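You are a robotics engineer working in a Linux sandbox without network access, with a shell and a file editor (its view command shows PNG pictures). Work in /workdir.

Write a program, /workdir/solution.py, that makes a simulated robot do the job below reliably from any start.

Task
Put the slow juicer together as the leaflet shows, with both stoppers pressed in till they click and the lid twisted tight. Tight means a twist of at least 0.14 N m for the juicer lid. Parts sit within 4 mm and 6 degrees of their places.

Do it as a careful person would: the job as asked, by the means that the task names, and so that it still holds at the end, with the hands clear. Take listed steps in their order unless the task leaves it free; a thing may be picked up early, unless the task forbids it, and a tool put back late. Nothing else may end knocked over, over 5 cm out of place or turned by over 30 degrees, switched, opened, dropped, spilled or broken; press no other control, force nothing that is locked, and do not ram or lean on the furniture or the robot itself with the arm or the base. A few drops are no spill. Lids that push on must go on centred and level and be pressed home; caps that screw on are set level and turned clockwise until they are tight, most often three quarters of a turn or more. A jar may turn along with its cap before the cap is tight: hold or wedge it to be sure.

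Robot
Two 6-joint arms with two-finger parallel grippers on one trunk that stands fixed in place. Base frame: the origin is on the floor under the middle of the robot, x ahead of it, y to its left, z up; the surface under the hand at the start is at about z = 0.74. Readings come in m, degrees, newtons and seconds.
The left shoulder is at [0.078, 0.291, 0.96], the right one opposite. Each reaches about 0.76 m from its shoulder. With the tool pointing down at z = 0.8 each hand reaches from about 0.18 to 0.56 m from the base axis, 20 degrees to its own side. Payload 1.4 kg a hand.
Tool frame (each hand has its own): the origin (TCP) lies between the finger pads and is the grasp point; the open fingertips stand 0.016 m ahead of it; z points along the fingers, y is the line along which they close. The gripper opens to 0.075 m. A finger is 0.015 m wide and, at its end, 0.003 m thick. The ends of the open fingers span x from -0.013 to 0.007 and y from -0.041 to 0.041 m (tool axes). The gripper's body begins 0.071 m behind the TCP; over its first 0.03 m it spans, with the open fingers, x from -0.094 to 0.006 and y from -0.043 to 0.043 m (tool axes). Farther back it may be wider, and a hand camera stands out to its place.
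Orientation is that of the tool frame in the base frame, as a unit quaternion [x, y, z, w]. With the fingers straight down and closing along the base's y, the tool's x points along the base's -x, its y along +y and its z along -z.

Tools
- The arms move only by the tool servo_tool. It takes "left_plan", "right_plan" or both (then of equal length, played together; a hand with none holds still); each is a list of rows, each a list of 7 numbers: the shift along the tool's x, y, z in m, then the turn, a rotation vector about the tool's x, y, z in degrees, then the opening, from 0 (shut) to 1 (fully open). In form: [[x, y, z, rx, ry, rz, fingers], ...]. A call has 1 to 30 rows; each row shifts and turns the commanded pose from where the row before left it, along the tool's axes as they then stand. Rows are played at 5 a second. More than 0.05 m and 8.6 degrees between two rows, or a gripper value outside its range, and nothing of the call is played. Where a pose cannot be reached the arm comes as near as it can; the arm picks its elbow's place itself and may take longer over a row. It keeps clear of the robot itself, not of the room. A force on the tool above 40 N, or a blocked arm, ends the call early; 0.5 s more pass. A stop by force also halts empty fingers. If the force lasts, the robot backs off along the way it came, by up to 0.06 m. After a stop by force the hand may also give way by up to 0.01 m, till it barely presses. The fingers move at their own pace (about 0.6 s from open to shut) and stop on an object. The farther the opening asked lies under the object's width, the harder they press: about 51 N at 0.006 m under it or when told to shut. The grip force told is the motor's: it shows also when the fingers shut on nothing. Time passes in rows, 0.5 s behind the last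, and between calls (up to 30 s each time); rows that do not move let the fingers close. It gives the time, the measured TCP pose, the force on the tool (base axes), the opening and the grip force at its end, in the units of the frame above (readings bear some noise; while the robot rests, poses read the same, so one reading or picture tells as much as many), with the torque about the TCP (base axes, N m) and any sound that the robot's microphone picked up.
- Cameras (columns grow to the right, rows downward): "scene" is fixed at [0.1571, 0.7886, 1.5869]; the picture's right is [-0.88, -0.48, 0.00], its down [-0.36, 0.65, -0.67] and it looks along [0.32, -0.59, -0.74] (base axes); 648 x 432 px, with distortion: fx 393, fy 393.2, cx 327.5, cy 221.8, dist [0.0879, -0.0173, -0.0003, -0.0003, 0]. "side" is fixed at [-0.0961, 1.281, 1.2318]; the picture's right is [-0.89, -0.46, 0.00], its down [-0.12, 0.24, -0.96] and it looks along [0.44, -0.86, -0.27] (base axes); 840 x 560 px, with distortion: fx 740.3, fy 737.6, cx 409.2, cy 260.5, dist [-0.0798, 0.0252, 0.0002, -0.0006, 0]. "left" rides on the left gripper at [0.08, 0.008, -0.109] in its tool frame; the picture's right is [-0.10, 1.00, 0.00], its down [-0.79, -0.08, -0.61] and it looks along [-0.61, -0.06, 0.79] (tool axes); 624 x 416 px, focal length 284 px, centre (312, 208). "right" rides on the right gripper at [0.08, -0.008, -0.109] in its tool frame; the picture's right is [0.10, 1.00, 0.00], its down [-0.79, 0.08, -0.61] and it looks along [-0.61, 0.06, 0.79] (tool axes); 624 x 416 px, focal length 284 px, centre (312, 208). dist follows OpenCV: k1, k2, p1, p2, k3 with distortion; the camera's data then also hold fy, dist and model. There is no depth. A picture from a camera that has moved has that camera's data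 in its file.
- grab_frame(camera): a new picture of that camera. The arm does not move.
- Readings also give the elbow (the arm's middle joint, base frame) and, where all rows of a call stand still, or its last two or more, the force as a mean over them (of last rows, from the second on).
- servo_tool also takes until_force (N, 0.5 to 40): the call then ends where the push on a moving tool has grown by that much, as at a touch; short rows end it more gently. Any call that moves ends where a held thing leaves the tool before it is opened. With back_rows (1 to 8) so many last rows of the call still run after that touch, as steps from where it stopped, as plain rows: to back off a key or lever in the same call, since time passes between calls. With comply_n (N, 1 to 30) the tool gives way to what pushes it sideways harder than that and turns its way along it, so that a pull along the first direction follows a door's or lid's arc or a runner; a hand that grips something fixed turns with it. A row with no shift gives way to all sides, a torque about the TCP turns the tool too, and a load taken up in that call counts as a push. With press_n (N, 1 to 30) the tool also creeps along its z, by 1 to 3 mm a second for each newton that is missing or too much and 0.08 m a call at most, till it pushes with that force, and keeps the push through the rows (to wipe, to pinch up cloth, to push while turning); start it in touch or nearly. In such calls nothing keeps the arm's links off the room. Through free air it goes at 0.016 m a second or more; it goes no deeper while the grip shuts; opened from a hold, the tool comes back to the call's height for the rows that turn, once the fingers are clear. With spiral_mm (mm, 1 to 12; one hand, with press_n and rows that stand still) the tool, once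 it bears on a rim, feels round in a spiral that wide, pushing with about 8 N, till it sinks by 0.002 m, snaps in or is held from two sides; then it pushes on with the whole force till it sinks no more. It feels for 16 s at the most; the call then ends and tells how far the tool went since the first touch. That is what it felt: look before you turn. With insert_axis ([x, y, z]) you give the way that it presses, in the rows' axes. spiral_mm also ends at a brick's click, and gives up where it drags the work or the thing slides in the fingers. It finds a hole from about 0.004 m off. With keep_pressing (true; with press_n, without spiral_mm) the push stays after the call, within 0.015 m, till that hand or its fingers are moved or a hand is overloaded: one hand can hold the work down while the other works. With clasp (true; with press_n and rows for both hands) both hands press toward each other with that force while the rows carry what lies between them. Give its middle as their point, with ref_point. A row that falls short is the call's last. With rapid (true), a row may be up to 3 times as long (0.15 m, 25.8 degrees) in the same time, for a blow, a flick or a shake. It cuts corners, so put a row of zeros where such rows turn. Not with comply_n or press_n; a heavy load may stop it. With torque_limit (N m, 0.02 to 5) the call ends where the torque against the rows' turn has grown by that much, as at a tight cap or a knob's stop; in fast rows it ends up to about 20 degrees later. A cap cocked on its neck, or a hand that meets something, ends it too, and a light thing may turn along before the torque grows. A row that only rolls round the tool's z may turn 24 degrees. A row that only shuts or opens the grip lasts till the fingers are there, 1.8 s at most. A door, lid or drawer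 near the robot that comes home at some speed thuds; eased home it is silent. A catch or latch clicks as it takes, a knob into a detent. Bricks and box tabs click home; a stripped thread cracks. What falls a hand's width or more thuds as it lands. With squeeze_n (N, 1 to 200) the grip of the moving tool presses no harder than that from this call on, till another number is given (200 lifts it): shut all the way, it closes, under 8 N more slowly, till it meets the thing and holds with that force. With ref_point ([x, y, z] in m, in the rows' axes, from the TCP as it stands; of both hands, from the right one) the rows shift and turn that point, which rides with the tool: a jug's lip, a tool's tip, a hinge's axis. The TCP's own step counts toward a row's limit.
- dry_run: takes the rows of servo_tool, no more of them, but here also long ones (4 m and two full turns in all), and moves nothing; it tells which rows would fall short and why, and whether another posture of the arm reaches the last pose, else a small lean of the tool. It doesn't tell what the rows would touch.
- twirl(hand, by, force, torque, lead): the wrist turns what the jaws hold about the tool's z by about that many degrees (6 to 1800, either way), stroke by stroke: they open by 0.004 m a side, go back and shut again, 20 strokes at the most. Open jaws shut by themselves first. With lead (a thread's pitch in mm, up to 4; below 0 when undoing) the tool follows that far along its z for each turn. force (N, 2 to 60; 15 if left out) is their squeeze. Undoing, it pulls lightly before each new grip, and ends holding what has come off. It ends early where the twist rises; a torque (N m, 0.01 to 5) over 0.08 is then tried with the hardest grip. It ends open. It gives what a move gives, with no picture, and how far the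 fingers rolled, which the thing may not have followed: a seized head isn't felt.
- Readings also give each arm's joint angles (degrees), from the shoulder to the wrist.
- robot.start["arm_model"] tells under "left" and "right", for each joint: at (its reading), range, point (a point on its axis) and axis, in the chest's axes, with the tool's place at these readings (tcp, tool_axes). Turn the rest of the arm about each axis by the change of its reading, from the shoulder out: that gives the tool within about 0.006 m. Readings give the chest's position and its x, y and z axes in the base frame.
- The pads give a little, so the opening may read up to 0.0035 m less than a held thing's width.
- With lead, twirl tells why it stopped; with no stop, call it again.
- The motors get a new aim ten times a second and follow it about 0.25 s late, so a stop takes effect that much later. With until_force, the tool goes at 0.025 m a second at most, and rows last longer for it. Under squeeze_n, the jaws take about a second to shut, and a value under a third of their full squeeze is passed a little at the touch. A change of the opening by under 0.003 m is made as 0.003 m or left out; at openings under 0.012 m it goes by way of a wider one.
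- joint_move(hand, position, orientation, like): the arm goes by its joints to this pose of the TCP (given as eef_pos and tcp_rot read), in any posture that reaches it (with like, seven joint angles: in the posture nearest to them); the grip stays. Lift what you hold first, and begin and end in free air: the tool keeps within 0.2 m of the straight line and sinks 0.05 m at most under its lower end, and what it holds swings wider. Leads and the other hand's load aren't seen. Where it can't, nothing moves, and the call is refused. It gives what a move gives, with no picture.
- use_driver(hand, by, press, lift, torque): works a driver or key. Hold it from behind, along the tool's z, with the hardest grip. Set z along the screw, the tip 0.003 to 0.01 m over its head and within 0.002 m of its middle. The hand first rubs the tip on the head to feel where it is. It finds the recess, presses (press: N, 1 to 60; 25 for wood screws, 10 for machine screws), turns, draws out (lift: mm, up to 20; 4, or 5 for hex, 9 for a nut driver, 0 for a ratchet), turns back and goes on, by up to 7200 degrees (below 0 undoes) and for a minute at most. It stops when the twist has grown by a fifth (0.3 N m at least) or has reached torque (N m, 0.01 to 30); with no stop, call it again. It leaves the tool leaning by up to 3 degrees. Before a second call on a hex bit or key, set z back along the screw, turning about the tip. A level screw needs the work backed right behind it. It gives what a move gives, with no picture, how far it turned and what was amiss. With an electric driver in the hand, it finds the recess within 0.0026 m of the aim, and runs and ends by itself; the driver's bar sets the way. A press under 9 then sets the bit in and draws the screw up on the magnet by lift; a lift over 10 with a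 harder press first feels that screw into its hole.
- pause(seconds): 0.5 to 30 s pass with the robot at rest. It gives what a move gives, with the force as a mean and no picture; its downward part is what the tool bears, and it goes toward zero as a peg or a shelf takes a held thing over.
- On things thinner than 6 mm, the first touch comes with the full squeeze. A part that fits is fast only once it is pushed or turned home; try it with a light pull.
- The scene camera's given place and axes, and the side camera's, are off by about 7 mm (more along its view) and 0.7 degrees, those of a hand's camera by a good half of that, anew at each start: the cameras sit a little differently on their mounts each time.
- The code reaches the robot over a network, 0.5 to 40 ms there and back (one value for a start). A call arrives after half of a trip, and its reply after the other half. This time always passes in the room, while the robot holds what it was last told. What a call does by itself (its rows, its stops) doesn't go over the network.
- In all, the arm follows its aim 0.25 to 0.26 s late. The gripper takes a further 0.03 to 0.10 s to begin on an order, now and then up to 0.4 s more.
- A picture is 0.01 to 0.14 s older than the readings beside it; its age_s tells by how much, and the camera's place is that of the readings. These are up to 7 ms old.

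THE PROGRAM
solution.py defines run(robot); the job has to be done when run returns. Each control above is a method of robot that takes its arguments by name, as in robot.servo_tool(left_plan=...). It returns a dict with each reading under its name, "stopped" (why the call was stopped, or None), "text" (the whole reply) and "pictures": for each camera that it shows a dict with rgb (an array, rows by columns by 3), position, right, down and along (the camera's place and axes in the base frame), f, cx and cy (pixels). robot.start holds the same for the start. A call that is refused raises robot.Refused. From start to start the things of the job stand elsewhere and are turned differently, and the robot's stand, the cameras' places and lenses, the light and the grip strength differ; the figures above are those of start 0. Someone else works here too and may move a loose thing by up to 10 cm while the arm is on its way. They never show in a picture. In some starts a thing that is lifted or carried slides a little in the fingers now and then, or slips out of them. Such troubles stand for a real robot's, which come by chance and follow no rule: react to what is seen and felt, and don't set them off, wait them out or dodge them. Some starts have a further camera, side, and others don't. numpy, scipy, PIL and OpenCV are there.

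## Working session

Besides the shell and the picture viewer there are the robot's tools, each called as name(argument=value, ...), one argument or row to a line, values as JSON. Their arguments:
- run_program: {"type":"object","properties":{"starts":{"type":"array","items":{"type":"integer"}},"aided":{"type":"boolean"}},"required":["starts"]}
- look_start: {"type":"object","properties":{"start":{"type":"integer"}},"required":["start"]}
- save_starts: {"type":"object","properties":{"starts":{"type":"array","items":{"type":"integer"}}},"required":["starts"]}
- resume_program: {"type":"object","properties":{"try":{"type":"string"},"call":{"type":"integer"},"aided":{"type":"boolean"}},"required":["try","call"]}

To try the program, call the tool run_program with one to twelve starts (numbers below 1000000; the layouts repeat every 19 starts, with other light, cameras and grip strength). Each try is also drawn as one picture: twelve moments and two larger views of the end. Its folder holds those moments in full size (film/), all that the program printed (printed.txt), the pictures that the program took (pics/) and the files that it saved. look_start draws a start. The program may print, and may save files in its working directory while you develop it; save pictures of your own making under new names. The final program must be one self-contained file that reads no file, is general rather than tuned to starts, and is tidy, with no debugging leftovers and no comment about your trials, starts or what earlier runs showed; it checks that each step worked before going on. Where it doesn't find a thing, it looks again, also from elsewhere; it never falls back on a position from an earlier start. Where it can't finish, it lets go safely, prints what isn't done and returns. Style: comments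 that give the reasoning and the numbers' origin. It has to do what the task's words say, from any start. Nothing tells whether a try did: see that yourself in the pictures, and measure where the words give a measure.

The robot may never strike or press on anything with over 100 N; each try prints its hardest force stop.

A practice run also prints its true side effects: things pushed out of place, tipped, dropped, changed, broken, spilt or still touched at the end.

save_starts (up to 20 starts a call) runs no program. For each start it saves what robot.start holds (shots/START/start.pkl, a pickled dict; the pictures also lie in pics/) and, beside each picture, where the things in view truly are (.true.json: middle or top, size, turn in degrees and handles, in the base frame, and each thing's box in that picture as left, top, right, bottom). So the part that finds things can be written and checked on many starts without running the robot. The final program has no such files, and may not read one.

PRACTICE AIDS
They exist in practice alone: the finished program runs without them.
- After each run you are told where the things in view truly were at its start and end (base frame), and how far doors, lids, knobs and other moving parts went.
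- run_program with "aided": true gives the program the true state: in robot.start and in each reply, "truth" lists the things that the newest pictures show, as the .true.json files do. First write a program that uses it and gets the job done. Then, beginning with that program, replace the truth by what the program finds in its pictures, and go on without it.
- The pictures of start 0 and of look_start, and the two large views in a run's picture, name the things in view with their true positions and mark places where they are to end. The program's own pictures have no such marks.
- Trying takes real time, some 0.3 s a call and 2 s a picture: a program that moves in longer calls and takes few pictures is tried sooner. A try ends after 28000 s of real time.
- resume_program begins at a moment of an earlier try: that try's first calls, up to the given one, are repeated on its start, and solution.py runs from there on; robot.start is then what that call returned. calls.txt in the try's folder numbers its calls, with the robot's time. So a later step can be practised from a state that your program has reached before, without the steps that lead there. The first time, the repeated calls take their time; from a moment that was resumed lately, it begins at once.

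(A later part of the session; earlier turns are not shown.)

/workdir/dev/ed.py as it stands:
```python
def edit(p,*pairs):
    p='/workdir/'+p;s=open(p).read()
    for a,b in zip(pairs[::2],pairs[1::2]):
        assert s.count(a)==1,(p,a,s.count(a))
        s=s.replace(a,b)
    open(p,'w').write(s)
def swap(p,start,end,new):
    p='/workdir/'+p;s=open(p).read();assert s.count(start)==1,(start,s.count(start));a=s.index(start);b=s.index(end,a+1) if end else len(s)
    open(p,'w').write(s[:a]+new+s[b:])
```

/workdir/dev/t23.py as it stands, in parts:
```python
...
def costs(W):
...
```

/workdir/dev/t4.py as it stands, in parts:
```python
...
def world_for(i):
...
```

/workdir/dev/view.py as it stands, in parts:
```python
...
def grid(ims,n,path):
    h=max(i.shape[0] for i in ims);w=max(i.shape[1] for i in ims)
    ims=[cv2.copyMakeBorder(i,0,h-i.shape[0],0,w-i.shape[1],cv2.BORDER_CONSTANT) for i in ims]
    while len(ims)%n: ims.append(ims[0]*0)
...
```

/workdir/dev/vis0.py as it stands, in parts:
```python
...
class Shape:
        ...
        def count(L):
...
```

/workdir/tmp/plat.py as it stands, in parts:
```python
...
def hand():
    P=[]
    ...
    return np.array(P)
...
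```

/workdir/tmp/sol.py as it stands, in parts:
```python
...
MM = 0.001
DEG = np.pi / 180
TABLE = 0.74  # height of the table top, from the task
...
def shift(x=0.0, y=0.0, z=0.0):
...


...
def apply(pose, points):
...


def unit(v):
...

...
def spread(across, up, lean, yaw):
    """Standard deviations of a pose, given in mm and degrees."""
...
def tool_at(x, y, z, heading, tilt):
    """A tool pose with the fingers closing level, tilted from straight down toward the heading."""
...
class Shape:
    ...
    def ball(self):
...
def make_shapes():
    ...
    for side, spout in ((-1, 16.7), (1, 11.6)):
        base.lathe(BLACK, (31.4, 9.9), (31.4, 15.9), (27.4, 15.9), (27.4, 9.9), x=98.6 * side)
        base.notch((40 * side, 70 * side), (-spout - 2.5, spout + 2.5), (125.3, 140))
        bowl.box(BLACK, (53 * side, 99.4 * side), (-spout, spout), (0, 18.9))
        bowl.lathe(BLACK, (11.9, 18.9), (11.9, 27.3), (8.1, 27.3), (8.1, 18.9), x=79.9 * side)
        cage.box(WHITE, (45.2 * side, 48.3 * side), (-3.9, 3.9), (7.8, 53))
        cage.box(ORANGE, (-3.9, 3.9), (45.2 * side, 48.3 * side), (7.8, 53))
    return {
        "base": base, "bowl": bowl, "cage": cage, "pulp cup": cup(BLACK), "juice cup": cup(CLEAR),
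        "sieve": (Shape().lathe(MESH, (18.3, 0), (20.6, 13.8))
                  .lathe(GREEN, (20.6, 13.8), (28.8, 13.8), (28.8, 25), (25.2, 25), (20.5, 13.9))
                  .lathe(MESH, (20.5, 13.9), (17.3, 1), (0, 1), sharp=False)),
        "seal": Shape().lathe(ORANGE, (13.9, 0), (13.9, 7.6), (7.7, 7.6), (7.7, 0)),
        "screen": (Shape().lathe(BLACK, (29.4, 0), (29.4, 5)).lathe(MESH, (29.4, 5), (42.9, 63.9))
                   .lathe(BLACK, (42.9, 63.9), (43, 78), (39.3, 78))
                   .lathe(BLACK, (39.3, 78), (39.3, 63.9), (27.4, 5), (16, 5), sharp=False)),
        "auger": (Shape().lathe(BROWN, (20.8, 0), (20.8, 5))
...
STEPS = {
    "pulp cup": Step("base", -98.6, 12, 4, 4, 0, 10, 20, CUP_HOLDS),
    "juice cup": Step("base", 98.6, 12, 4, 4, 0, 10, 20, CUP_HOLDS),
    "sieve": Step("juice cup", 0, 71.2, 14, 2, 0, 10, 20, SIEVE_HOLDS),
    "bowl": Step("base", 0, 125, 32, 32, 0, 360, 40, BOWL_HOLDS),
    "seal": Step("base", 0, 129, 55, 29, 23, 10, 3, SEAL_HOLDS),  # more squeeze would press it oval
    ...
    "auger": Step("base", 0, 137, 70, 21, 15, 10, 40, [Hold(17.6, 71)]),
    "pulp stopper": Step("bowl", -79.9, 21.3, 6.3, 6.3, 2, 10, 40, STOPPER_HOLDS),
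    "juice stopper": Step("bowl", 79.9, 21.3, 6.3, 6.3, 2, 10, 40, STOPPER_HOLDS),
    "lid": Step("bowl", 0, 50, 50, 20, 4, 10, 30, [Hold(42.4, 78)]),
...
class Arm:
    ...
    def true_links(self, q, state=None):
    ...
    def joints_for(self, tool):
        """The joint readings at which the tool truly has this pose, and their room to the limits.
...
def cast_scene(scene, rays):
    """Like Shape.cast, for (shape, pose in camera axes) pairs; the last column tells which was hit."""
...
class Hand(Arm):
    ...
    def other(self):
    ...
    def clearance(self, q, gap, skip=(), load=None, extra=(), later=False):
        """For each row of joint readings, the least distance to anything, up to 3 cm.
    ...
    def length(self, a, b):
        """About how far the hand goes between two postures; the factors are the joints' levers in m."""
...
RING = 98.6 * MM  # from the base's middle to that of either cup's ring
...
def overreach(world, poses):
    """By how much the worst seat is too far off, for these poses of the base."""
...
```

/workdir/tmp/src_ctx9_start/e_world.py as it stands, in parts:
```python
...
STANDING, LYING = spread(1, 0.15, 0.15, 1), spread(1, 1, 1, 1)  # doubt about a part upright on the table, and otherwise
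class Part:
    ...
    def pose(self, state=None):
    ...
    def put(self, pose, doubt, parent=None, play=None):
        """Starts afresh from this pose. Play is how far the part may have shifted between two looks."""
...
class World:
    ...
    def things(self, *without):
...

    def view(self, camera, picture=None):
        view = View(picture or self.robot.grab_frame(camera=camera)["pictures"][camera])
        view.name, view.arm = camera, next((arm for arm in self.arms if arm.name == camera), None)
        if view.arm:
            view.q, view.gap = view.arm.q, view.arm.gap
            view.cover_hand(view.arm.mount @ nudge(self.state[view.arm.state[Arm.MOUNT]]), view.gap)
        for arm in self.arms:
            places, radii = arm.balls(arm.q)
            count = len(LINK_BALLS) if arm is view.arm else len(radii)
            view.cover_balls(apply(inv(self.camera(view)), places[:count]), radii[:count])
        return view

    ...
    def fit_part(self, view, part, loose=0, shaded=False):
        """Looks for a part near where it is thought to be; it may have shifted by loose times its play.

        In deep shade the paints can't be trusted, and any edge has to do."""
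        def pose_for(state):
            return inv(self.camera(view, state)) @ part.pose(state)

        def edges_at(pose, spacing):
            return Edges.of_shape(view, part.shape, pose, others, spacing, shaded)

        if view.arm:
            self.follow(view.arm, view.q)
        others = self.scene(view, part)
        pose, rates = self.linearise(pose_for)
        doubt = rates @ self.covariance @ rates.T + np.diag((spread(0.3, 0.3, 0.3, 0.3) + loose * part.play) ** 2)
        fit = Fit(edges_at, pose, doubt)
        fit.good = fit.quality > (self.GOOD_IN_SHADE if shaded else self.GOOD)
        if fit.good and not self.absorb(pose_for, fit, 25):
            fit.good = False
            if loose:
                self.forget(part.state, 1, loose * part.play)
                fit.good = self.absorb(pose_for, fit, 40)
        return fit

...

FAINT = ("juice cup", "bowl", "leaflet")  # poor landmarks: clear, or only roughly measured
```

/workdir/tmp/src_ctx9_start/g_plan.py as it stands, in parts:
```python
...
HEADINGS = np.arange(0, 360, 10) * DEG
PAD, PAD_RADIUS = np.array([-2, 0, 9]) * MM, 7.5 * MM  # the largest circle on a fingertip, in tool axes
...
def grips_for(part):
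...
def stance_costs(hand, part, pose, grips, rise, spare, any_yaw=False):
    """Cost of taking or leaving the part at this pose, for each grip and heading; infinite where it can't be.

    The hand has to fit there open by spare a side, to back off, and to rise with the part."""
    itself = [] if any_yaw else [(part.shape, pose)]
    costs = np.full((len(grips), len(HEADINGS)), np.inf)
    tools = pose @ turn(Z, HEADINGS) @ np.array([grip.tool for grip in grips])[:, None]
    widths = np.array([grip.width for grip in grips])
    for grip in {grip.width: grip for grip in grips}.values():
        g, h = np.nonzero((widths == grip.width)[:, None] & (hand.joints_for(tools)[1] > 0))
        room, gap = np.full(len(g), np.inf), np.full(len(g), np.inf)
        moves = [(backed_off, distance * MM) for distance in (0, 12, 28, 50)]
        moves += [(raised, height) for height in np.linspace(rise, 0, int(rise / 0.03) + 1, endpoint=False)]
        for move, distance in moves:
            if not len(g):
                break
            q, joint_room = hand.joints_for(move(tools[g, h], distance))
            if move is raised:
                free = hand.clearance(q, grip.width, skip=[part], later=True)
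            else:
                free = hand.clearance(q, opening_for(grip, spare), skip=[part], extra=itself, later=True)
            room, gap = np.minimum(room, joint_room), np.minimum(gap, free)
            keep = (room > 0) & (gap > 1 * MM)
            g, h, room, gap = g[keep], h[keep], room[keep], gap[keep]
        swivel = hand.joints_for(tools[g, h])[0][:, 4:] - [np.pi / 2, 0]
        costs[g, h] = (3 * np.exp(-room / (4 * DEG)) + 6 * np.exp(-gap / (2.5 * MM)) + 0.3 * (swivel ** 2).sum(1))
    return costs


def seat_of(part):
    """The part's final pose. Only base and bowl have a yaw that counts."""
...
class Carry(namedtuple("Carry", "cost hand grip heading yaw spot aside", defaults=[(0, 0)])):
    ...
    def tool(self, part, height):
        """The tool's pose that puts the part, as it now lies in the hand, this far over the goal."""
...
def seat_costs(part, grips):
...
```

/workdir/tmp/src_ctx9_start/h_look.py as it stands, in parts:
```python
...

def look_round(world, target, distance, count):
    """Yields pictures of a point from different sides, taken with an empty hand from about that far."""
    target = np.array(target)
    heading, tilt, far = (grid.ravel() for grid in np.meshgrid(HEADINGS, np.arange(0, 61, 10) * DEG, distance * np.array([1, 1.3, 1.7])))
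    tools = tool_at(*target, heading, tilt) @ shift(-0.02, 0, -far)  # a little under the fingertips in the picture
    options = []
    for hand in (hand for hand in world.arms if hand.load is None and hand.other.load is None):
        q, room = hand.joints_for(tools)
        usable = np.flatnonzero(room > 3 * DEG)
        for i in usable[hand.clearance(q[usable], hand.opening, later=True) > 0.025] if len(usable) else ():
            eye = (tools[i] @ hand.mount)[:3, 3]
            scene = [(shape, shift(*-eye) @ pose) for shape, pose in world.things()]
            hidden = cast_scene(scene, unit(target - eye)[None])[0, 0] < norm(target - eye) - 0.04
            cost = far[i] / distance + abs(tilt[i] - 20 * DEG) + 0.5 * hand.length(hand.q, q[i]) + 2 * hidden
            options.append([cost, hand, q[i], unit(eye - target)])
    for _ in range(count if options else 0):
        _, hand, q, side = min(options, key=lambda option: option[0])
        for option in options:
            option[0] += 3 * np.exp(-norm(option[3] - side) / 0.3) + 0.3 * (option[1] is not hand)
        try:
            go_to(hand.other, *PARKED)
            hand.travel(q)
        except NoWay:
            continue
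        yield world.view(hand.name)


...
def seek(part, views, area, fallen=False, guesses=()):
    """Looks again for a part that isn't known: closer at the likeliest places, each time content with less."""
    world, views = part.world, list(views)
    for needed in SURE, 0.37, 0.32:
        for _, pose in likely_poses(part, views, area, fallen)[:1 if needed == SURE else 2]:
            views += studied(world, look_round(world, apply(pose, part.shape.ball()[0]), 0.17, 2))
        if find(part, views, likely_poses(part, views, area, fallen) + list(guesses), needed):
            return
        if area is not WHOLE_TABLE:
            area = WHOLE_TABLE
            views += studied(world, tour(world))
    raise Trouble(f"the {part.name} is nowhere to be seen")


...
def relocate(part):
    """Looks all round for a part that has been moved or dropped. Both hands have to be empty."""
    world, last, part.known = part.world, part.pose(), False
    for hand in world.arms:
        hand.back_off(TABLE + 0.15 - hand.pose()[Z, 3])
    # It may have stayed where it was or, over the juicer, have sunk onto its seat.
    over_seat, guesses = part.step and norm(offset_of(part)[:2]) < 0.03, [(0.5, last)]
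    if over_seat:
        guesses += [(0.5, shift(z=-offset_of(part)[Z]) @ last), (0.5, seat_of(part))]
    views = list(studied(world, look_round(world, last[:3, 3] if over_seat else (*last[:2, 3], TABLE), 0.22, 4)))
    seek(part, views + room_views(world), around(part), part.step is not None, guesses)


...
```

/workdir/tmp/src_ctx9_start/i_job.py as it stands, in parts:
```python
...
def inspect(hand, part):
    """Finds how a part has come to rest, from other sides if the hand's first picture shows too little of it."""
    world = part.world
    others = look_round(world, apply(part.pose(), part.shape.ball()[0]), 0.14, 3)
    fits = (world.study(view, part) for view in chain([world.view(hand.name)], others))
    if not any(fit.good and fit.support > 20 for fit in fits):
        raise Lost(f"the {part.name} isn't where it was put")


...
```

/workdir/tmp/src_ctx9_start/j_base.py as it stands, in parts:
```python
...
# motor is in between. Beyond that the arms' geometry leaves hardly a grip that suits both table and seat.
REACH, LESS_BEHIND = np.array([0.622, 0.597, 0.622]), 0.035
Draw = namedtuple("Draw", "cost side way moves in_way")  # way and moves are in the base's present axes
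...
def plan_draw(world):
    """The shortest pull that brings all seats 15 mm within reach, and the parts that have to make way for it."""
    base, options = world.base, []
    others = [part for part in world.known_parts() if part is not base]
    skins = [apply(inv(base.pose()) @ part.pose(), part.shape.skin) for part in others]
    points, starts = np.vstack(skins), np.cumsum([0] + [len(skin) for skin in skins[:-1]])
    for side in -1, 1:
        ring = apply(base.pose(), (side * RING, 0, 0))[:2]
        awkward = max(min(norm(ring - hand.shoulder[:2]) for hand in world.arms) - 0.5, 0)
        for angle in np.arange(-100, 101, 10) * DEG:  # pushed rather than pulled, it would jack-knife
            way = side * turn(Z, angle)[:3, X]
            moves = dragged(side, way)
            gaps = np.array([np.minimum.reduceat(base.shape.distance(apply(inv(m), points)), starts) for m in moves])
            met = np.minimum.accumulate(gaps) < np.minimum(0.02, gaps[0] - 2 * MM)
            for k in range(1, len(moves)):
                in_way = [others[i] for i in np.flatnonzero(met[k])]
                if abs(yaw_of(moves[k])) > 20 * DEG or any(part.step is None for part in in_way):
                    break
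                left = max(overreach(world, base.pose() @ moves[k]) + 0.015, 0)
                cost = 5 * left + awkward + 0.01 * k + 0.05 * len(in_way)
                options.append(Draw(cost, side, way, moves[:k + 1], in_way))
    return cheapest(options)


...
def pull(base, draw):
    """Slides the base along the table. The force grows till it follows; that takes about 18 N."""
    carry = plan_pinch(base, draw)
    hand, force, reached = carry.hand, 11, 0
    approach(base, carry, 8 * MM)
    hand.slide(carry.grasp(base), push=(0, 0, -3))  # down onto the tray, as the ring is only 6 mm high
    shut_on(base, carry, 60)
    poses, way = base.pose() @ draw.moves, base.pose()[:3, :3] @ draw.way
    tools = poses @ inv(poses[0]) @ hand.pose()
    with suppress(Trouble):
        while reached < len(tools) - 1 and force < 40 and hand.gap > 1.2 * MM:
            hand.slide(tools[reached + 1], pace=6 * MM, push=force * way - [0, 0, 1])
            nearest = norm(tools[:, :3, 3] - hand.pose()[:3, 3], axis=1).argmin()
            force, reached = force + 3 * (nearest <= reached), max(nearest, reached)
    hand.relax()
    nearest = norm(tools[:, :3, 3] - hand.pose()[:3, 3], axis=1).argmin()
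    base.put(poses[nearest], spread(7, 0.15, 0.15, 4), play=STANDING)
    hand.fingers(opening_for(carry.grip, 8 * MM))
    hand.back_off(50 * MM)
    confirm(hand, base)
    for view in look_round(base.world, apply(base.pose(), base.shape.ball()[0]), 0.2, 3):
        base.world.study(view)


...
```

```bash
cd /workdir/dev; export OMP_NUM_THREADS=1; python3 - <<'E'
from ed import *
edit('src/e_world.py',
'''        fit.good = fit.quality > (self.GOOD_IN_SHADE if shaded else self.GOOD)
''','''        # In a wide search a few edge points match something by chance, so they have to match all the better.
        chance = 3 / max(fit.support, 1) if loose > 1 else 0
        fit.good = fit.quality > (self.GOOD_IN_SHADE if shaded else self.GOOD) + chance
''',
'''    def view(self, camera, picture=None):
''','''    def hidden(self, point, eyes, *without):
        """For each eye, whether something stands between it and the point."""
        scene = [(shape, shift(*-point) @ pose) for shape, pose in self.things(*without)]
        return cast_scene(scene, unit(eyes - point))[:, 0] < norm(eyes - point, axis=1)

    def view(self, camera, picture=None):
''')
edit('src/g_plan.py',
'''    The hand has to fit there open by spare a side, to back off, and to rise with the part."""''',
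'''    The hand has to fit there open by spare a side, to back off, and to rise with the part. It had better have
    room to spare, a straight wrist and a camera that sees the part."""''',
'''        costs[g, h] = (3 * np.exp(-room / (4 * DEG)) + 6 * np.exp(-gap / (2.5 * MM)) + 0.3 * (swivel ** 2).sum(1))
''','''        blind = hand.world.hidden(top, (tools[g, h] @ hand.mount)[:, :3, 3], part)
        costs[g, h] = 3 * np.exp(-room / (4 * DEG)) + 6 * np.exp(-gap / (2.5 * MM))
        costs[g, h] += 0.3 * (swivel ** 2).sum(1) + 3 * blind
''',
'''    itself = [] if any_yaw else [(part.shape, pose)]
''','''    itself = [] if any_yaw else [(part.shape, pose)]
    top = apply(pose, (0, 0, part.shape.height if part and part.step else 0))
''')
E
cat > t38.py <<'E'
from t4 import *
for i in range(19):
    W=world_for(i);b=W.base.pose()
    seats=apply(b,[(-RING,0,0),(0,0,0),(RING,0,0)])[:,:2]
    r=np.array([seats-h.true_links(h.q)[0][:2,3] for h in W.arms]);be=np.maximum(np.sum(unit(r)*unit(seats-seats[1:2]),-1),0)
    d=norm(r,axis=-1);a=(d+.035*be**2).argmin(0);line=''
    for n in list(STEPS)[:10]:
        p=W.parts[n]
        if n in('pulp cup','juice cup','sieve','seal','pulp stopper','juice stopper'):
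            g=grips_for(p);c=seat_costs(p,g)+np.array([[x.cost] for x in g]);h,k,_=np.unravel_index(c.argmin(),c.shape)
            line+=' %s:%s%.1f/t%.0f'%(n.replace(' ','')[:6],'lr'[h],min(c.min(),99),np.arccos(-g[k].tool[2,2])/DEG)
        p.put(seat_of(p),STANDING)
    print('%2d'%i,(d[a,range(3)]*1000).astype(int),be[a,range(3)][::2].round(1),'over%4.0f'%(overreach(W,b)*1000),line,flush=True)
E
timeout 550 python3 t38.py
```

```text
 0 [515 551 601] [0.  0.6] over  -9  pulpcu:l1.2/t35 juicec:r1.3/t45 sieve:r1.3/t50 seal:l5.1/t30 pulpst:l0.8/t30 juices:r1.4/t50
 1 [443 528 618] [0.  0.9] over  26  pulpcu:l1.0/t30 juicec:l4.7/t40 sieve:l5.4/t35 seal:l4.8/t30 pulpst:l0.8/t25 juices:l6.3/t85
 2 [545 465 395] [0.8 0. ] over -52  pulpcu:r3.1/t55 juicec:l1.0/t30 sieve:l0.8/t25 seal:r4.8/t25 pulpst:r1.9/t50 juices:l0.8/t25
 3 [575 585 566] [0. 0.] over -11  pulpcu:r1.1/t35 juicec:l1.3/t40 sieve:l1.0/t35 seal:l9.7/t35 pulpst:r1.0/t40 juices:l0.9/t35
 4 [493 528 470] [0. 0.] over -68  pulpcu:l1.2/t35 juicec:r1.1/t35 sieve:r0.8/t25 seal:l4.8/t30 pulpst:l0.8/t30 juices:r0.9/t25
 5 [382 470 561] [0.  0.9] over -30  pulpcu:l1.0/t25 juicec:l3.6/t30 sieve:l0.8/t30 seal:l4.8/t25 pulpst:l0.8/t25 juices:r2.9/t75
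 6 [544 580 565] [0. 0.] over -16  pulpcu:l1.2/t35 juicec:r1.1/t35 sieve:r0.9/t35 seal:l8.8/t35 pulpst:l0.9/t30 juices:r1.0/t40
 7 [525 543 554] [0. 0.] over -54  pulpcu:l1.3/t40 juicec:r1.1/t30 sieve:r0.8/t30 seal:l4.9/t30 pulpst:l0.8/t30 juices:r0.9/t35
 8 [402 485 494] [0. 0.] over-111  pulpcu:l1.0/t30 juicec:r1.3/t40 sieve:l0.9/t30 seal:l4.8/t25 pulpst:l0.8/t25 juices:r0.8/t30
 9 [552 586 544] [0. 0.] over -10  pulpcu:l1.1/t35 juicec:r1.2/t35 sieve:r0.9/t35 seal:r9.9/t35 pulpst:l0.9/t35 juices:r0.9/t35
10 [414 505 599] [0. 1.] over  10  pulpcu:l1.0/t25 juicec:l4.5/t35 sieve:l3.6/t30 seal:l4.8/t25 pulpst:l0.8/t25 juices:l5.6/t35
11 [467 511 504] [0. 0.] over -85  pulpcu:l1.2/t35 juicec:r1.1/t35 sieve:r0.9/t25 seal:l4.8/t30 pulpst:l0.8/t30 juices:r0.9/t30
12 [513 534 571] [0.  0.5] over -43  pulpcu:l1.3/t40 juicec:r1.1/t40 sieve:r1.0/t40 seal:l4.9/t30 pulpst:l0.8/t30 juices:r1.1/t45
13 [552 586 544] [0. 0.] over -10  pulpcu:l1.1/t35 juicec:r1.2/t35 sieve:r0.9/t35 seal:r9.9/t35 pulpst:l0.9/t35 juices:r0.9/t35
14 [428 476 492] [0. 0.] over-121  pulpcu:l1.1/t35 juicec:r1.1/t35 sieve:l0.9/t25 seal:l4.8/t25 pulpst:l0.9/t30 juices:r0.9/t30
15 [530 617 707] [0.  0.9] over 116  pulpcu:l1.0/t25 juicec:l99.0/t30 sieve:l99.0/t30 seal:l99.0/t30 pulpst:l0.8/t30 juices:l99.0/t30
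16 [594 530 479] [0.7 0. ] over -11  pulpcu:r2.1/t65 juicec:l1.1/t35 sieve:l0.9/t25 seal:l4.8/t30 pulpst:l1.7/t50 juices:l0.9/t30
17 [485 480 436] [0. 0.] over-116  pulpcu:l1.1/t35 juicec:r1.2/t35 sieve:r0.9/t25 seal:r4.8/t25 pulpst:l0.9/t30 juices:r0.8/t30
18 [455 498 546] [0. 0.] over -76  pulpcu:l1.2/t35 juicec:r1.1/t35 sieve:r0.9/t30 seal:l4.8/t25 pulpst:l0.8/t30 juices:r0.9/t35
```

```bash
cd /workdir/dev; export OMP_NUM_THREADS=1; python3 - <<'E'
from ed import *
edit('src/j_base.py',
'np.array([0.622, 0.597, 0.622]), 0.035','np.array([0.622, 0.578, 0.622]), 0.045',
'''                left = max(overreach(world, base.pose() @ moves[k]) + 0.015, 0)
''','''                # The arm bends under the pull, so the base stays a centimetre behind the hand.
                left = max(overreach(world, base.pose() @ moves[k - 1]) + 0.015, 0)
''',
'''    base.put(poses[nearest], spread(7, 0.15, 0.15, 4), play=STANDING)''',
'''    base.put(poses[max(nearest - 1, 0)], spread(7, 0.15, 0.15, 4), play=STANDING)''')
edit('src/h_look.py',
'''def look_round(world, target, distance, count):
    """Yields pictures of a point from different sides, taken with an empty hand from about that far."""
    target = np.array(target)
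    heading, tilt, far = (grid.ravel() for grid in np.meshgrid(HEADINGS, np.arange(0, 61, 10) * DEG, distance * np.array([1, 1.3, 1.7])))
    tools = tool_at(*target, heading, tilt) @ shift(-0.02, 0, -far)  # a little under the fingertips in the picture
    options = []
    for hand in (hand for hand in world.arms if hand.load is None and hand.other.load is None):
        q, room = hand.joints_for(tools)
        usable = np.flatnonzero(room > 3 * DEG)
        for i in usable[hand.clearance(q[usable], hand.opening, later=True) > 0.025] if len(usable) else ():
            eye = (tools[i] @ hand.mount)[:3, 3]
            scene = [(shape, shift(*-eye) @ pose) for shape, pose in world.things()]
            hidden = cast_scene(scene, unit(target - eye)[None])[0, 0] < norm(target - eye) - 0.04
            cost = far[i] / distance + abs(tilt[i] - 20 * DEG) + 0.5 * hand.length(hand.q, q[i]) + 2 * hidden
            options.append([cost, hand, q[i], unit(eye - target)])
''','''def look_round(part, pose, distance, count):
    """Yields pictures from different sides of where the part may be, taken with an empty hand from about that far."""
    world, target, options = part.world, apply(pose, part.shape.ball()[0]), []
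    grids = np.meshgrid(HEADINGS, np.arange(0, 61, 10) * DEG, distance * np.array([1, 1.3, 1.7]))
    heading, tilt, far = (grid.ravel() for grid in grids)
    tools = tool_at(*target, heading, tilt) @ shift(-0.02, 0, -far)  # a little under the fingertips in the picture
    for hand in world.arms:
        (q, room), eyes = hand.joints_for(tools), (tools @ hand.mount)[:, :3, 3]
        costs = far / distance + abs(tilt - 20 * DEG) + 0.5 * hand.length(hand.q, q) + 2 * world.hidden(part, pose, eyes)
        usable = np.flatnonzero(room > 3 * DEG)
        for i in usable[hand.clearance(q[usable], hand.opening, later=True) > 0.025] if len(usable) else ():
            options.append([costs[i], hand, q[i], unit(eyes[i] - target)])
''',
"look_round(world, apply(pose, part.shape.ball()[0]), 0.17, 2)","look_round(part, pose, 0.17, 2)",
"look_round(world, last[:3, 3] if over_seat else (*last[:2, 3], TABLE), 0.22, 4)","look_round(part, last if over_seat else shift(*last[:2, 3], TABLE), 0.22, 4)")
edit('src/e_world.py',
'''    def hidden(self, point, eyes, *without):
        """For each eye, whether something stands between it and the point."""
        scene = [(shape, shift(*-point) @ pose) for shape, pose in self.things(*without)]
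        return cast_scene(scene, unit(eyes - point))[:, 0] < norm(eyes - point, axis=1)
''','''    def hidden(self, part, pose, eyes):
        """For each eye, whether other things would hide the part at that pose. The seal's shaft doesn't count."""
        top = apply(pose, (0, 0, part.shape.height))
        scene = [(shape, shift(*-top) @ place) for shape, place in self.things(part)]
        depth = cast_scene(scene, unit(eyes - top))[:, 0]
        return (depth > 15 * MM) & (depth < norm(eyes - top, axis=1))
''')
edit('src/g_plan.py',
"    top = apply(pose, (0, 0, part.shape.height if part and part.step else 0))\n","",
"        blind = hand.world.hidden(top, (tools[g, h] @ hand.mount)[:, :3, 3], part)\n","        blind = hand.world.hidden(part, pose, (tools[g, h] @ hand.mount)[:, :3, 3])\n")
edit('src/i_job.py',
'''    world = part.world
    others = look_round(world, apply(part.pose(), part.shape.ball()[0]), 0.14, 3)
''','''    world, others = part.world, look_round(part, part.pose(), 0.14, 3)
''')
edit('src/j_base.py',"look_round(base.world, apply(base.pose(), base.shape.ball()[0]), 0.2, 3)","look_round(base, base.pose(), 0.2, 3)")
E
grep -n "None" ../src/j_base.py; grep -n "look_round" ../src/*.py | cut -c1-100
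```

```text
49:                if abs(yaw_of(moves[k])) > 20 * DEG or any(part.step is None for part in in_way):
61:    tools = ring @ turn(Z, HEADINGS) @ np.array([grip.tool for grip in grips])[:, None]
67:            costs += stance_costs(hand, base if k else None, pose, grips, 0, 8 * MM, any_yaw=True)
69:        options.append(Carry(costs[g, h], hand, grips[g]._replace(tool=tools[g, h]), 0, 0, None))
../src/h_look.py:26:def look_round(part, pose, distance, count):
../src/h_look.py:75:            views += studied(world, look_round(part, pose, 0.17, 2))
../src/h_look.py:119:    views = list(studied(world, look_round(part, last if over_seat else shift(*
../src/i_job.py:19:    world, others = part.world, look_round(part, part.pose(), 0.14, 3)
../src/j_base.py:93:    for view in look_round(base, base.pose(), 0.2, 3):
```

```bash
cd /workdir/dev; export OMP_NUM_THREADS=1; python3 - <<'E'
from ed import *
swap('src/e_world.py','    def hidden(self, part, pose, eyes):','    def view(self','''    def hidden(self, point, eyes, part):
        """For each eye, whether other things hide this point of the part. A shaft within it doesn't count."""
        scene = [(shape, shift(*-point) @ pose) for shape, pose in self.things(part)]
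        depth = cast_scene(scene, unit(eyes - point))[:, 0]
        return (depth > 15 * MM) & (depth < norm(eyes - point, axis=1))

''')
edit('src/g_plan.py',
"        blind = hand.world.hidden(part, pose, (tools[g, h] @ hand.mount)[:, :3, 3])\n",
"""        middle = apply(pose, apply(grip.tool, PAD) * [0, 0, 1])
        blind = hand.world.hidden(middle, (tools[g, h] @ hand.mount)[:, :3, 3], part)
""")
edit('src/h_look.py',
"        costs = far / distance + abs(tilt - 20 * DEG) + 0.5 * hand.length(hand.q, q) + 2 * world.hidden(part, pose, eyes)\n",
"""        costs = far / distance + abs(tilt - 20 * DEG) + 0.5 * hand.length(hand.q, q)
        costs += 2 * world.hidden(apply(pose, (0, 0, part.shape.height)), eyes, part)
""")
E
timeout 500 python3 t30.py 1 3 6 9 10 13 15 2>&1 | cut -c1-150
```

```text
1 over 34
  0.17 -1 [-0.9  0.3 -0. ] 7 ['sieve', 'pulp stopper'] 0.7s
  aside sieve 0.20723603574180777 right [ 0.5 -0.2]
  aside pulp stopper 0.22767287693076851 left [ 0.3 -0. ]
  pinch 0.7392355010640923 right 25.000000000000004 [-124.1   14.7   21.5]
  -> [482.8 109.4] -0.6259121333392917
1 over -27
3 over 8
  0.11653684315815378 1 [0.2 1.  0. ] 5 [] 0.8s
  pinch 1.9757565892373208 left 25.000000000000004 [126.2  10.1  21.5]
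  -> [565.9  68.3] 93.91427628577163
3 over -22
6 over 3
  0.08442488216746177 -1 [-0.9 -0.5 -0. ] 4 [] 0.7s
  pinch 0.9891778148779393 left 25.000000000000004 [-127.6   -5.1   21.5]
  -> [565.3  68.2] -85.95733970808668
6 over -22
9 over 9
  0.09473292538637686 1 [ 0.6 -0.8  0. ] 5 [] 0.7s
  pinch 1.5097431206806866 right 20.00000000000001 [127.6  -5.1  21.1]
  -> [548.2 -43.5] -99.63921465154851
9 over -27
10 over 19
  0.05 -1 [-0.9  0.3 -0. ] 5 [] 0.8s
  pinch 0.7877865430630864 right 35.00000000000002 [-124.1   14.7   21.9]
  -> [501.1 175.7] 0.8020291976361937
10 over -26
13 over 9
  0.09986413732951749 1 [ 0.8 -0.6  0. ] 4 [] 0.8s
  pinch 1.2232902886179087 right 25.000000000000004 [127.6  -5.1  21.5]
  -> [555.5 -41.3] -96.52474610644816
13 over -19
15 over 124
  0.24390283146006836 -1 [-1.   0.2 -0. ] 16 ['auger'] 0.8s
  aside auger 0.23561553907330274 right [ 0.4 -0.1]
  pinch 0.8676872854258016 right 25.000000000000004 [-124.1   14.7   21.5]
  -> [462.7  57.8] -4.34677290208401
15 over -24
```

```bash
cd /workdir; cat dev/calls.py; awk '/juice stopper/{f=1} f' runs/032_start73/trace.txt | head -60 | cut -c1-170
```

```text
import sys,pickle,numpy as np
np.set_printoptions(precision=1,suppress=True,linewidth=200)
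d=pickle.load(open(f'runs/{sys.argv[1]}/log.pkl','rb'));a,b=int(sys.argv[2]),int(sys.argv[3]);names=sys.argv[4:]
for i,(n,k,r) in enumerate(d['log'],1):
    if a<=i<=b:
        s='%d %s'%(i,n[:5])
        for h in('left','right'):
            if h+'_plan' in k: s+=' %s%d pos%s gap%.1f/%.0fN F%s Tz%.2f'%(h[0],len(k[h+'_plan']),(np.array(r[h+'_eef_pos'])-[0,0,.74])*1000,r[h+'_finger_gap']*1000,r[h+'_finger_force'],np.round(r[h+'_wrist_force']).astype(int),r[h+'_ft_torque'][2])
        for t in r.get('truth') or []:
            if any(x in t['name'] for x in names): s+=' | %s %s %.0f/%s y%.0f'%(t['name'][-5:],(np.array(t['centre'][:2])*1000).astype(int),(t['foot_top_z'][0]-.74)*1000,t['tilt'],t['yaw'])
        print(s,r.get('heard') or '',(r.get('stopped') or '')[15:60])
== 328 juice stopper left tilt30 cost1.0 
    look 330 q0.72 n57 j2 L1  at[ 338. -218.   -0.] err[-3 -1 -1] foot0 tilt0 gap42.0
    look 334 q0.65 n64 j2 L1  at[ 338. -218.   -0.] err[-3 -1 -1] foot0 tilt0 gap42.0
    look 337 q0.46 n72 j1 L1  at[ 338. -218.   -0.] err[-3 -1 -1] foot0 tilt0 gap42.0
    held 341 q0.49 n30 j1 L1  at[ 338. -217.   37.] err[-2 -2 -1] foot37 tilt0 gap21.7
    held 343 q0.59 n32 j1 L1  off[-1.3 -1.5 21.9] lean0 err[ 3  1 -3] foot169 tilt1 gap22.7
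    held 348 q0.57 n31 j0 L1  off[-0.5 -0.5 13.9] lean0 err[ 3  1 -3] foot161 tilt1 gap22.7
    held 352 q0.53 n22 j0 L1  off[1.6 0.8 1.8] lean0 err[ 3  0 -3] foot149 tilt1 gap22.7
  descend 352 True aside [0. 0.] F [2. 0. 0.]
  finished 358 False  off[ 0.6 -8.7 -6.5] lean1 err[ 1 -6 -8] foot147 tilt1 F [-5.  9. 23.] T [3.7 1.5 0.2]
    held 361 q0.57 n31 j0 L1  off[ 0.8  0.1 11.3] lean1 err[ 2  2 -3] foot160 tilt1 gap22.7
    held 366 q0.47 n23 j1 L1  off[1.4 1.2 3.4] lean1 err[ 3  2 -3] foot151 tilt2 gap22.7
  descend 366 True aside [0. 0.] F [-2. -1.  1.]
  finished 372 False  off[-0.6 -7.5 -6.1] lean1 err[ 1 -5 -8] foot147 tilt1 F [-3.  8. 23.] T [3.6 1.5 0.8]
    held 375 q0.57 n31 j0 L1  off[ 1.6 -0.9 12.5] lean0 err[ 3  2 -3] foot161 tilt1 gap22.7
    held 379 q0.49 n22 j0 L1  off[ 2.2 -0.1  2.3] lean0 err[ 3  2 -3] foot150 tilt2 gap22.7
  descend 379 True aside [1.8 0. ] F [ 2. -0.  3.]
  finished 385 False  off[ 0.5 -7.4 -5.9] lean1 err[ 1 -5 -8] foot147 tilt2 F [-4.  9. 23.] T [3.4 1.4 0.8]
    held 388 q0.56 n33 j0 L1  off[-1.3 -0.1 12.7] lean0 err[ 3  2 -3] foot161 tilt1 gap22.7
    held 392 q0.48 n23 j1 L1  off[-1.5  1.6  4.5] lean0 err[ 3  2 -3] foot153 tilt2 gap22.7
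  descend 392 True aside [-1.5  1.1] F [ 2. -0.  7.]
  finished 398 False  off[ 0.1 -7.7 -6.1] lean1 err[ 2 -5 -8] foot147 tilt2 F [-5.  8. 23.] T [4.9 0.9 1.4]
    held 401 q0.56 n33 j1 L1  off[ 0.2 -1.4 10.9] lean0 err[ 3  2 -3] foot159 tilt1 gap22.7
    held 406 q0.53 n23 j0 L1  off[ 0.9 -1.1  2.2] lean0 err[ 3  2 -2] foot150 tilt2 gap22.7
  descend 406 True aside [ 0.6 -1.7] F [1. 1. 1.]
  finished 412 False  off[ 0.3 -6.8 -5.5] lean1 err[ 2 -5 -7] foot147 tilt2 F [-2.  9. 22.] T [3.5 1.7 0.3]
    held 415 q0.56 n33 j0 L1  off[ 0.1  0.2 13.1] lean1 err[ 2  1 -3] foot161 tilt1 gap22.7
    held 419 q0.48 n23 j1 L1  off[1.4 1.  2.8] lean1 err[ 3  2 -3] foot150 tilt2 gap22.7
  descend 419 True aside [0.6 1.7] F [ 2. -2.  1.]
  finished 425 False  off[ 0.5 -8.4 -6. ] lean1 err[ 2 -6 -8] foot147 tilt2 F [-4.  8. 22.] T [3.2 1.1 0.5]
    held 428 q0.58 n34 j0 L1  off[-1.3 -0.8 11.8] lean0 err[ 3  2 -3] foot159 tilt2 gap22.7
    held 432 q0.49 n23 j0 L1  off[-0.5 -0.6  3.6] lean1 err[ 3  1 -3] foot151 tilt2 gap22.7
  descend 432 True aside [-1.5 -1.1] F [1. 1. 1.]
  finished 438 False  off[-0.3 -8.  -6.1] lean1 err[ 1 -6 -8] foot147 tilt2 F [-3.  8. 22.] T [4.2 1.  1. ]
    held 441 q0.55 n34 j0 L1  off[ 1.6 -0.2 14.1] lean0 err[ 2  2 -4] foot163 tilt2 gap22.7
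    held 445 q0.54 n33 j1 L1  off[ 5.4 -0.   4.4] lean1 err[ 3  2 -3] foot152 tilt2 gap22.7
  descend 445 True aside [3.6 0. ] F [ 0. -1.  6.]
  finished 451 False  off[ 2.5 -8.  -3.9] lean2 err[  0  -6 -12] foot152 tilt4 F [-5.  9. 24.] T [ 1.9 -0.9  0.9]
    held 454 q0.56 n34 j0 L1  off[ 1.   3.1 11.7] lean1 err[ 2  2 -3] foot159 tilt2 gap22.7
    held 458 q0.52 n27 j1 L1  off[0.7 3.8 4.6] lean1 err[ 3  2 -3] foot152 tilt2 gap22.7
  descend 458 False aside [0.6 3.5] F [ 0. -1.  6.]
    held 461 q0.57 n34 j0 L1  off[-2.6  2.5  9.9] lean0 err[ 3  1 -3] foot157 tilt2 gap22.7
    held 465 q0.51 n27 j1 L1  off[-4.8  0.9  4.8] lean0 err[ 3  2 -3] foot152 tilt2 gap22.7
  descend 465 False aside [-3.4  1.2] F [-0. -0.  7.]
    held 468 q0.56 n34 j0 L1  off[-1.6 -2.4 11. ] lean0 err[ 3  1 -3] foot158 tilt2 gap22.7
    held 473 q0.48 n25 j0 L1  off[-1.5 -3.7  4.9] lean0 err[ 3  1 -3] foot153 tilt2 gap22.7
  descend 473 False aside [-1.8 -3.1] F [1. 0. 7.]
    held 476 q0.55 n34 j0 L1  off[ 1.9 -4.9 12.1] lean1 err[ 2  2 -3] foot160 tilt2 gap22.7
    held 480 q0.49 n29 j0 L1  off[ 2.8 -2.6  4.8] lean1 err[ 2  1 -3] foot152 tilt3 gap22.7
  descend 480 False aside [ 2.8 -2.3] F [ 0. -0.  6.]
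    held 483 q0.56 n34 j0 L1  off[ 3.3  1.6 10.9] lean1 err[ 3  2 -3] foot158 tilt2 gap22.7
    held 487 q0.51 n25 j1 L1  off[3.4 2.1 3.2] lean1 err[ 3  1 -2] foot151 tilt3 gap22.7
  descend 487 True aside [2.8 2.3] F [-1. -1.  2.]
  finished 493 False  off[ 0.6 -7.9 -5.6] lean1 err[ 0 -6 -7] foot146 tilt3 F [-3.  9. 23.] T [4.6 1.7 0.7]
    held 496 q0.56 n34 j0 L1  off[-1.5  2.  11.1] lean1 err[ 2  2 -3] foot158 tilt2 gap22.7
    held 500 q0.50 n27 j0 L1  off[-1.3  3.5  5. ] lean1 err[ 3  1 -3] foot152 tilt3 gap22.7
  descend 500 False aside [-1.8  3.1] F [-1.  0.  7.]
    held 503 q0.57 n34 j0 L1  off[-4.3  0.9 10.1] lean0 err[ 2  2 -4] foot158 tilt2 gap22.7
    held 508 q0.46 n25 j0 L1  off[-1.9 -1.9  5.1] lean1 err[ 2  1 -3] foot152 tilt3 gap22.7
  descend 508 False aside [-3.4 -1.2] F [ 0. -0.  4.]
```

```bash
cd /workdir; python3 dev/calls.py 032_start73 350 359 stopper bowl| cut -c1-230; grep -B1 -A0 "finished" runs/03[12]_*/trace.txt runs/028*/trace.txt | grep -v False | grep "finished" | grep -E "foot14[4-9]" | cut -c6-150; awk '/juice stopper/{f=1} f' runs/032_start73/trace.txt | sed -n 60,90p | cut -c1-150
```

```text
350 servo l3 pos[544.8 280.7 179.9] gap22.7/39N F[-2 -1  0] Tz-0.01 |  bowl [583 210] 125/0 y115 | opper [548 281] 153/1 y74 | opper [616 137] 146/0 y64  
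351 servo l3 pos[545.3 281.2 176.8] gap22.7/38N F[2 0 0] Tz0.02 |  bowl [583 210] 125/0 y115 | opper [548 282] 149/1 y74 | opper [616 137] 146/0 y64  
352 grab_ |  bowl [583 210] 125/0 y115 | opper [548 282] 149/1 y74 | opper [616 137] 146/0 y64  
353 servo l8 pos[546.4 275.  175. ] gap22.7/39N F[-3  2  2] Tz0.08 |  bowl [584 207] 125/0 y116 | opper [549 279] 147/1 y74 | opper [618 135] 146/0 y65  
354 servo l7 pos[545.9 274.7 173.7] gap22.7/38N F[-3  3  6] Tz0.02 |  bowl [584 207] 125/0 y116 | opper [549 279] 147/1 y73 | opper [618 135] 146/0 y65  
355 servo l5 pos[545.7 274.5 172.1] gap22.7/39N F[-4  4 10] Tz0.06 |  bowl [584 207] 125/0 y116 | opper [549 279] 147/1 y73 | opper [618 135] 146/0 y65  
356 servo l5 pos[545.4 273.5 171.6] gap22.7/38N F[-4  5 14] Tz0.03 |  bowl [584 207] 125/0 y116 | opper [549 279] 147/1 y73 | opper [618 135] 146/0 y65  
357 servo l5 pos[545.3 273.2 170.5] gap22.7/39N F[-4  6 19] Tz0.04 |  bowl [584 207] 125/0 y116 | opper [549 279] 147/1 y73 | opper [618 135] 146/0 y65  
358 servo l6 pos[544.6 272.2 168.6] gap22.7/38N F[-5  9 23] Tz0.02 |  bowl [584 207] 125/0 y116 | opper [549 279] 147/1 y73 | opper [618 135] 146/0 y65  
359 servo l5 pos[546.4 276.1 175.1] gap22.7/38N F[-2  0  0] Tz0.00 |  bowl [584 207] 125/0 y116 | opper [549 279] 148/1 y73 | opper [618 135] 146/0 y65  
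031_start64/trace.txt:  finished 322 True  off[-3.7 -5.6 -5.2] lean1 err[-3 -4 -6] foot146 tilt0 F [ 3.  6. 15.] T [ 1.5 -0.5  1.5]
031_start64/trace.txt:  finished 349 True  off[-2.2  6.4 -3.6] lean1 err[-3  5 -4] foot146 tilt0 F [ 2. -4. 12.] T [-2.   0.1  0. ]
031_start67/trace.txt:  finished 373 True  off[ 3.7 -3.2 -4.1] lean1 err[ 3 -3 -5] foot146 tilt0 F [-3. -1. 14.] T [0.4 2.6 0.8]
031_start67/trace.txt:  finished 402 True  off[-4.6 -1.4 -5.2] lean1 err[-2 -1 -5] foot146 tilt1 F [9. 0. 6.] T [1.4 2.9 0.4]
031_start69/trace.txt:  finished 316 True  off[-1.6 -6.5 -3.9] lean1 err[-1 -5 -5] foot146 tilt0 F [-0.  5.  8.] T [ 2.1 -0.7  0.7]
031_start69/trace.txt:  finished 390 True  off[-4.   3.4 -3.8] lean0 err[-6  2 -4] foot146 tilt1 F [-0. -6. 13.] T [-1.9 -0.5 -0.4]
032_start73/trace.txt:  finished 325 True  off[-2.9  7.  -5.9] lean2 err[-2  6 -7] foot146 tilt0 F [ 1. -4. 10.] T [-2.4 -2.1 -0.9]
032_start73/trace.txt:  finished 562 True  off[-1.6 -6.3 -4.9] lean1 err[-1 -4 -6] foot146 tilt1 F [-0.  5. 14.] T [2.  0.4 0.6]
032_start74/trace.txt:  finished 354 True  off[-0.7 -6.3 -5.5] lean1 err[ 0 -6 -6] foot146 tilt0 F [-1.  4. 11.] T [ 2.  -1.6  1.2]
032_start74/trace.txt:  finished 384 True  off[ 0.3  4.1 -2.4] lean1 err[-1  4 -3] foot146 tilt0 F [ 2. -4. 11.] T [-3.   0.  -0.4]
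032_start85/trace.txt:  finished 363 True  off[-1.9 -6.5 -6.4] lean1 err[-2 -6 -7] foot146 tilt0 F [ 1.  7. 11.] T [0.4 0.7 0.5]
032_start85/trace.txt:  finished 393 True  off[-3.   6.6 -4.3] lean1 err[-2  5 -5] foot146 tilt0 F [-2. -5. 10.] T [-2.2 -0.2 -0.3]
032_start91/trace.txt:  finished 491 True  off[ 4.9 -3.  -3.2] lean1 err[ 4 -2 -4] foot146 tilt0 F [-7. -1. 12.] T [0.8 2.2 0.3]
032_start91/trace.txt:  finished 553 True  off[-5.3  0.9 -5.5] lean1 err[-5 -2 -6] foot146 tilt0 F [ 5.  2. 10.] T [-1.5 -1.9 -0.6]
028_start38/trace.txt:  finished 296 True  off[-0.8 -4.6 -4.9] lean0 err[ 1 -4 -5] foot146 tilt0 F [-0.  7. 13.] T [ 1.  -0.2  0.2]
028_start38/trace.txt:  finished 321 True  off[-4.6  3.1 -4. ] lean1 err[-4  4 -5] foot146 tilt1 F [-0. -4. 11.] T [-1.1  0.1 -0.7]
028_start41/trace.txt:  finished 315 True  off[-2.   4.7 -5.8] lean0 err[-2  5 -6] foot146 tilt0 F [ 2. -5. 15.] T [-1.7  1.1 -0.6]
028_start41/trace.txt:  finished 341 True  off[-4.8 -5.9 -6.2] lean1 err[-4 -5 -7] foot146 tilt0 F [ 0.  6. 12.] T [ 1.2 -2.3  0.5]
028_start42/trace.txt:  finished 346 True  off[-1.7 -5.  -4.8] lean1 err[-1 -5 -6] foot146 tilt1 F [ 1.  6. 16.] T [2.9 0.8 0.6]
028_start42/trace.txt:  finished 372 True  off[-0.7  5.1 -3.6] lean1 err[-2  4 -4] foot146 tilt1 F [-2. -7. 14.] T [-0.7 -0.3 -0.4]
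028_start44/trace.txt:  finished 318 True  off[-1.9 -5.6 -4.8] lean1 err[-1 -5 -6] foot146 tilt0 F [ 2.  6. 14.] T [2.  0.  0.8]
028_start44/trace.txt:  finished 343 True  off[-1.7  4.5 -3.5] lean0 err[-1  4 -4] foot146 tilt1 F [-2. -5.  8.] T [-1.1 -0.1 -0.1]
028_start46/trace.txt:  finished 333 True  off[ 1.8 -5.6 -4.2] lean2 err[ 2 -5 -5] foot146 tilt0 F [-4.  7. 16.] T [ 2.1  1.  -0.2]
028_start46/trace.txt:  finished 385 True  off[-3.7  3.3 -2.8] lean1 err[-3  4 -3] foot146 tilt1 F [ 1. -3. 13.] T [-2.2 -0.1 -0.6]
028_start49/trace.txt:  finished 286 True  off[-1.1 -6.5 -4.6] lean1 err[-2 -6 -5] foot146 tilt0 F [-3.  9. 16.] T [ 1.2 -2.8  0.5]
028_start49/trace.txt:  finished 312 True  off[-3.9  5.9 -4.3] lean1 err[-3  6 -5] foot146 tilt1 F [-0. -6. 11.] T [-1.9  0.1 -0.4]
  descend 508 False aside [-3.4 -1.2] F [ 0. -0.  4.]
    held 511 q0.57 n34 j0 L1  off[ 0.6 -3.4 11.3] lean1 err[ 2  1 -2] foot159 tilt2 gap22.7
    held 515 q0.49 n27 j0 L1  off[ 0.4 -4.2  4.9] lean1 err[ 3  2 -3] foot152 tilt3 gap22.7
  descend 515 False aside [ 0.6 -3.5] F [-1. -0. 10.]
  !! 516 bring Trouble the juice stopper doesn't go down
    held 518 q0.48 n33 j0 L1  off[ 0.7 -6.1 44.7] lean1 err[ 2  2 -3] foot192 tilt2 gap22.7
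    held 520 q0.59 n34 j3 L1  at[344.  17.  38.] err[-1 -1 -2] foot38 tilt3 gap22.7
    held 525 q0.50 n33 j1 L1  at[340.  18.  10.] err[ 0 -1 -3] foot11 tilt3 gap22.7
    held 529 q0.36 n33 j0 L1  at[339.  20.  -1.] err[-1 -1 -2] foot0 tilt3 gap22.7
  descend 529 True aside [0. 0.] F [-1.  1.  5.]
    seen 533 q0.75 n56 j1 L1  at[339.  20.  -0.] err[-2  0 -1] foot0 tilt0
  moved 533 juice stopper False
== 533 juice stopper left tilt42 cost1.4 
    look 535 q0.68 n57 j1 L1  at[338.  20.  -0.] err[-2  0 -1] foot0 tilt0 gap41.8
    look 539 q0.59 n65 j2 L1  at[338.  20.  -0.] err[-2  0 -1] foot0 tilt0 gap41.8
    look 542 q0.47 n66 j1 L1  at[339.  20.  -0.] err[-2  0 -1] foot0 tilt0 gap41.8
    held 547 q0.42 n38 j1 L1  at[338.  20.  39.] err[-1  0 -1] foot39 tilt0 gap21.7
    held 549 q0.42 n39 j1 L1  off[-0.4 -1.4 21.7] lean1 err[ 1  0 -1] foot168 tilt1 gap22.5
    held 554 q0.40 n40 j1 L1  off[ 0.4 -1.1 13.1] lean1 err[ 2  1 -2] foot159 tilt1 gap22.7
    held 558 q0.79 n26 j1 L0S  off[1.7 0.1 2.9] lean1 err[ 2  1 -2] foot149 tilt2 gap22.7
  descend 558 True aside [0. 0.] F [ 1. -1.  0.]
   [562]  {'heard': 'snap'}
  finished 562 True  off[-1.6 -6.3 -4.9] lean1 err[-1 -4 -6] foot146 tilt1 F [-0.  5. 14.] T [2.  0.4 0.6]
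  moved 565 juice stopper True
== 565 lid left tilt55 cost3.4 
    look 567 q0.40 n212 j1 L1  at[ 500. -120.   -0.] err[-1  0 -1] foot0 tilt0 gap60.7
    look 571 q0.40 n295 j3 L1  at[ 500. -120.   -0.] err[-1  0 -1] foot0 tilt0 gap60.7
    look 574 q0.40 n399 j1 L1  at[ 500. -120.   -0.] err[-1  0 -1] foot0 tilt0 gap60.7
    held 578 q0.48 n383 j1 L1  at[ 499. -120.   37.] err[-1 -2 -1] foot36 tilt1 gap42.0
    held 580 q0.55 n383 j0 L1  off[-3.2  1.9 62.9] lean0 err[ 2  0 -2] foot238 tilt0 gap42.0
    held 585 q0.51 n337 j1 L1  off[-2.   0.4 26.2] lean0 err[ 1  0 -1] foot200 tilt1 gap42.0
```

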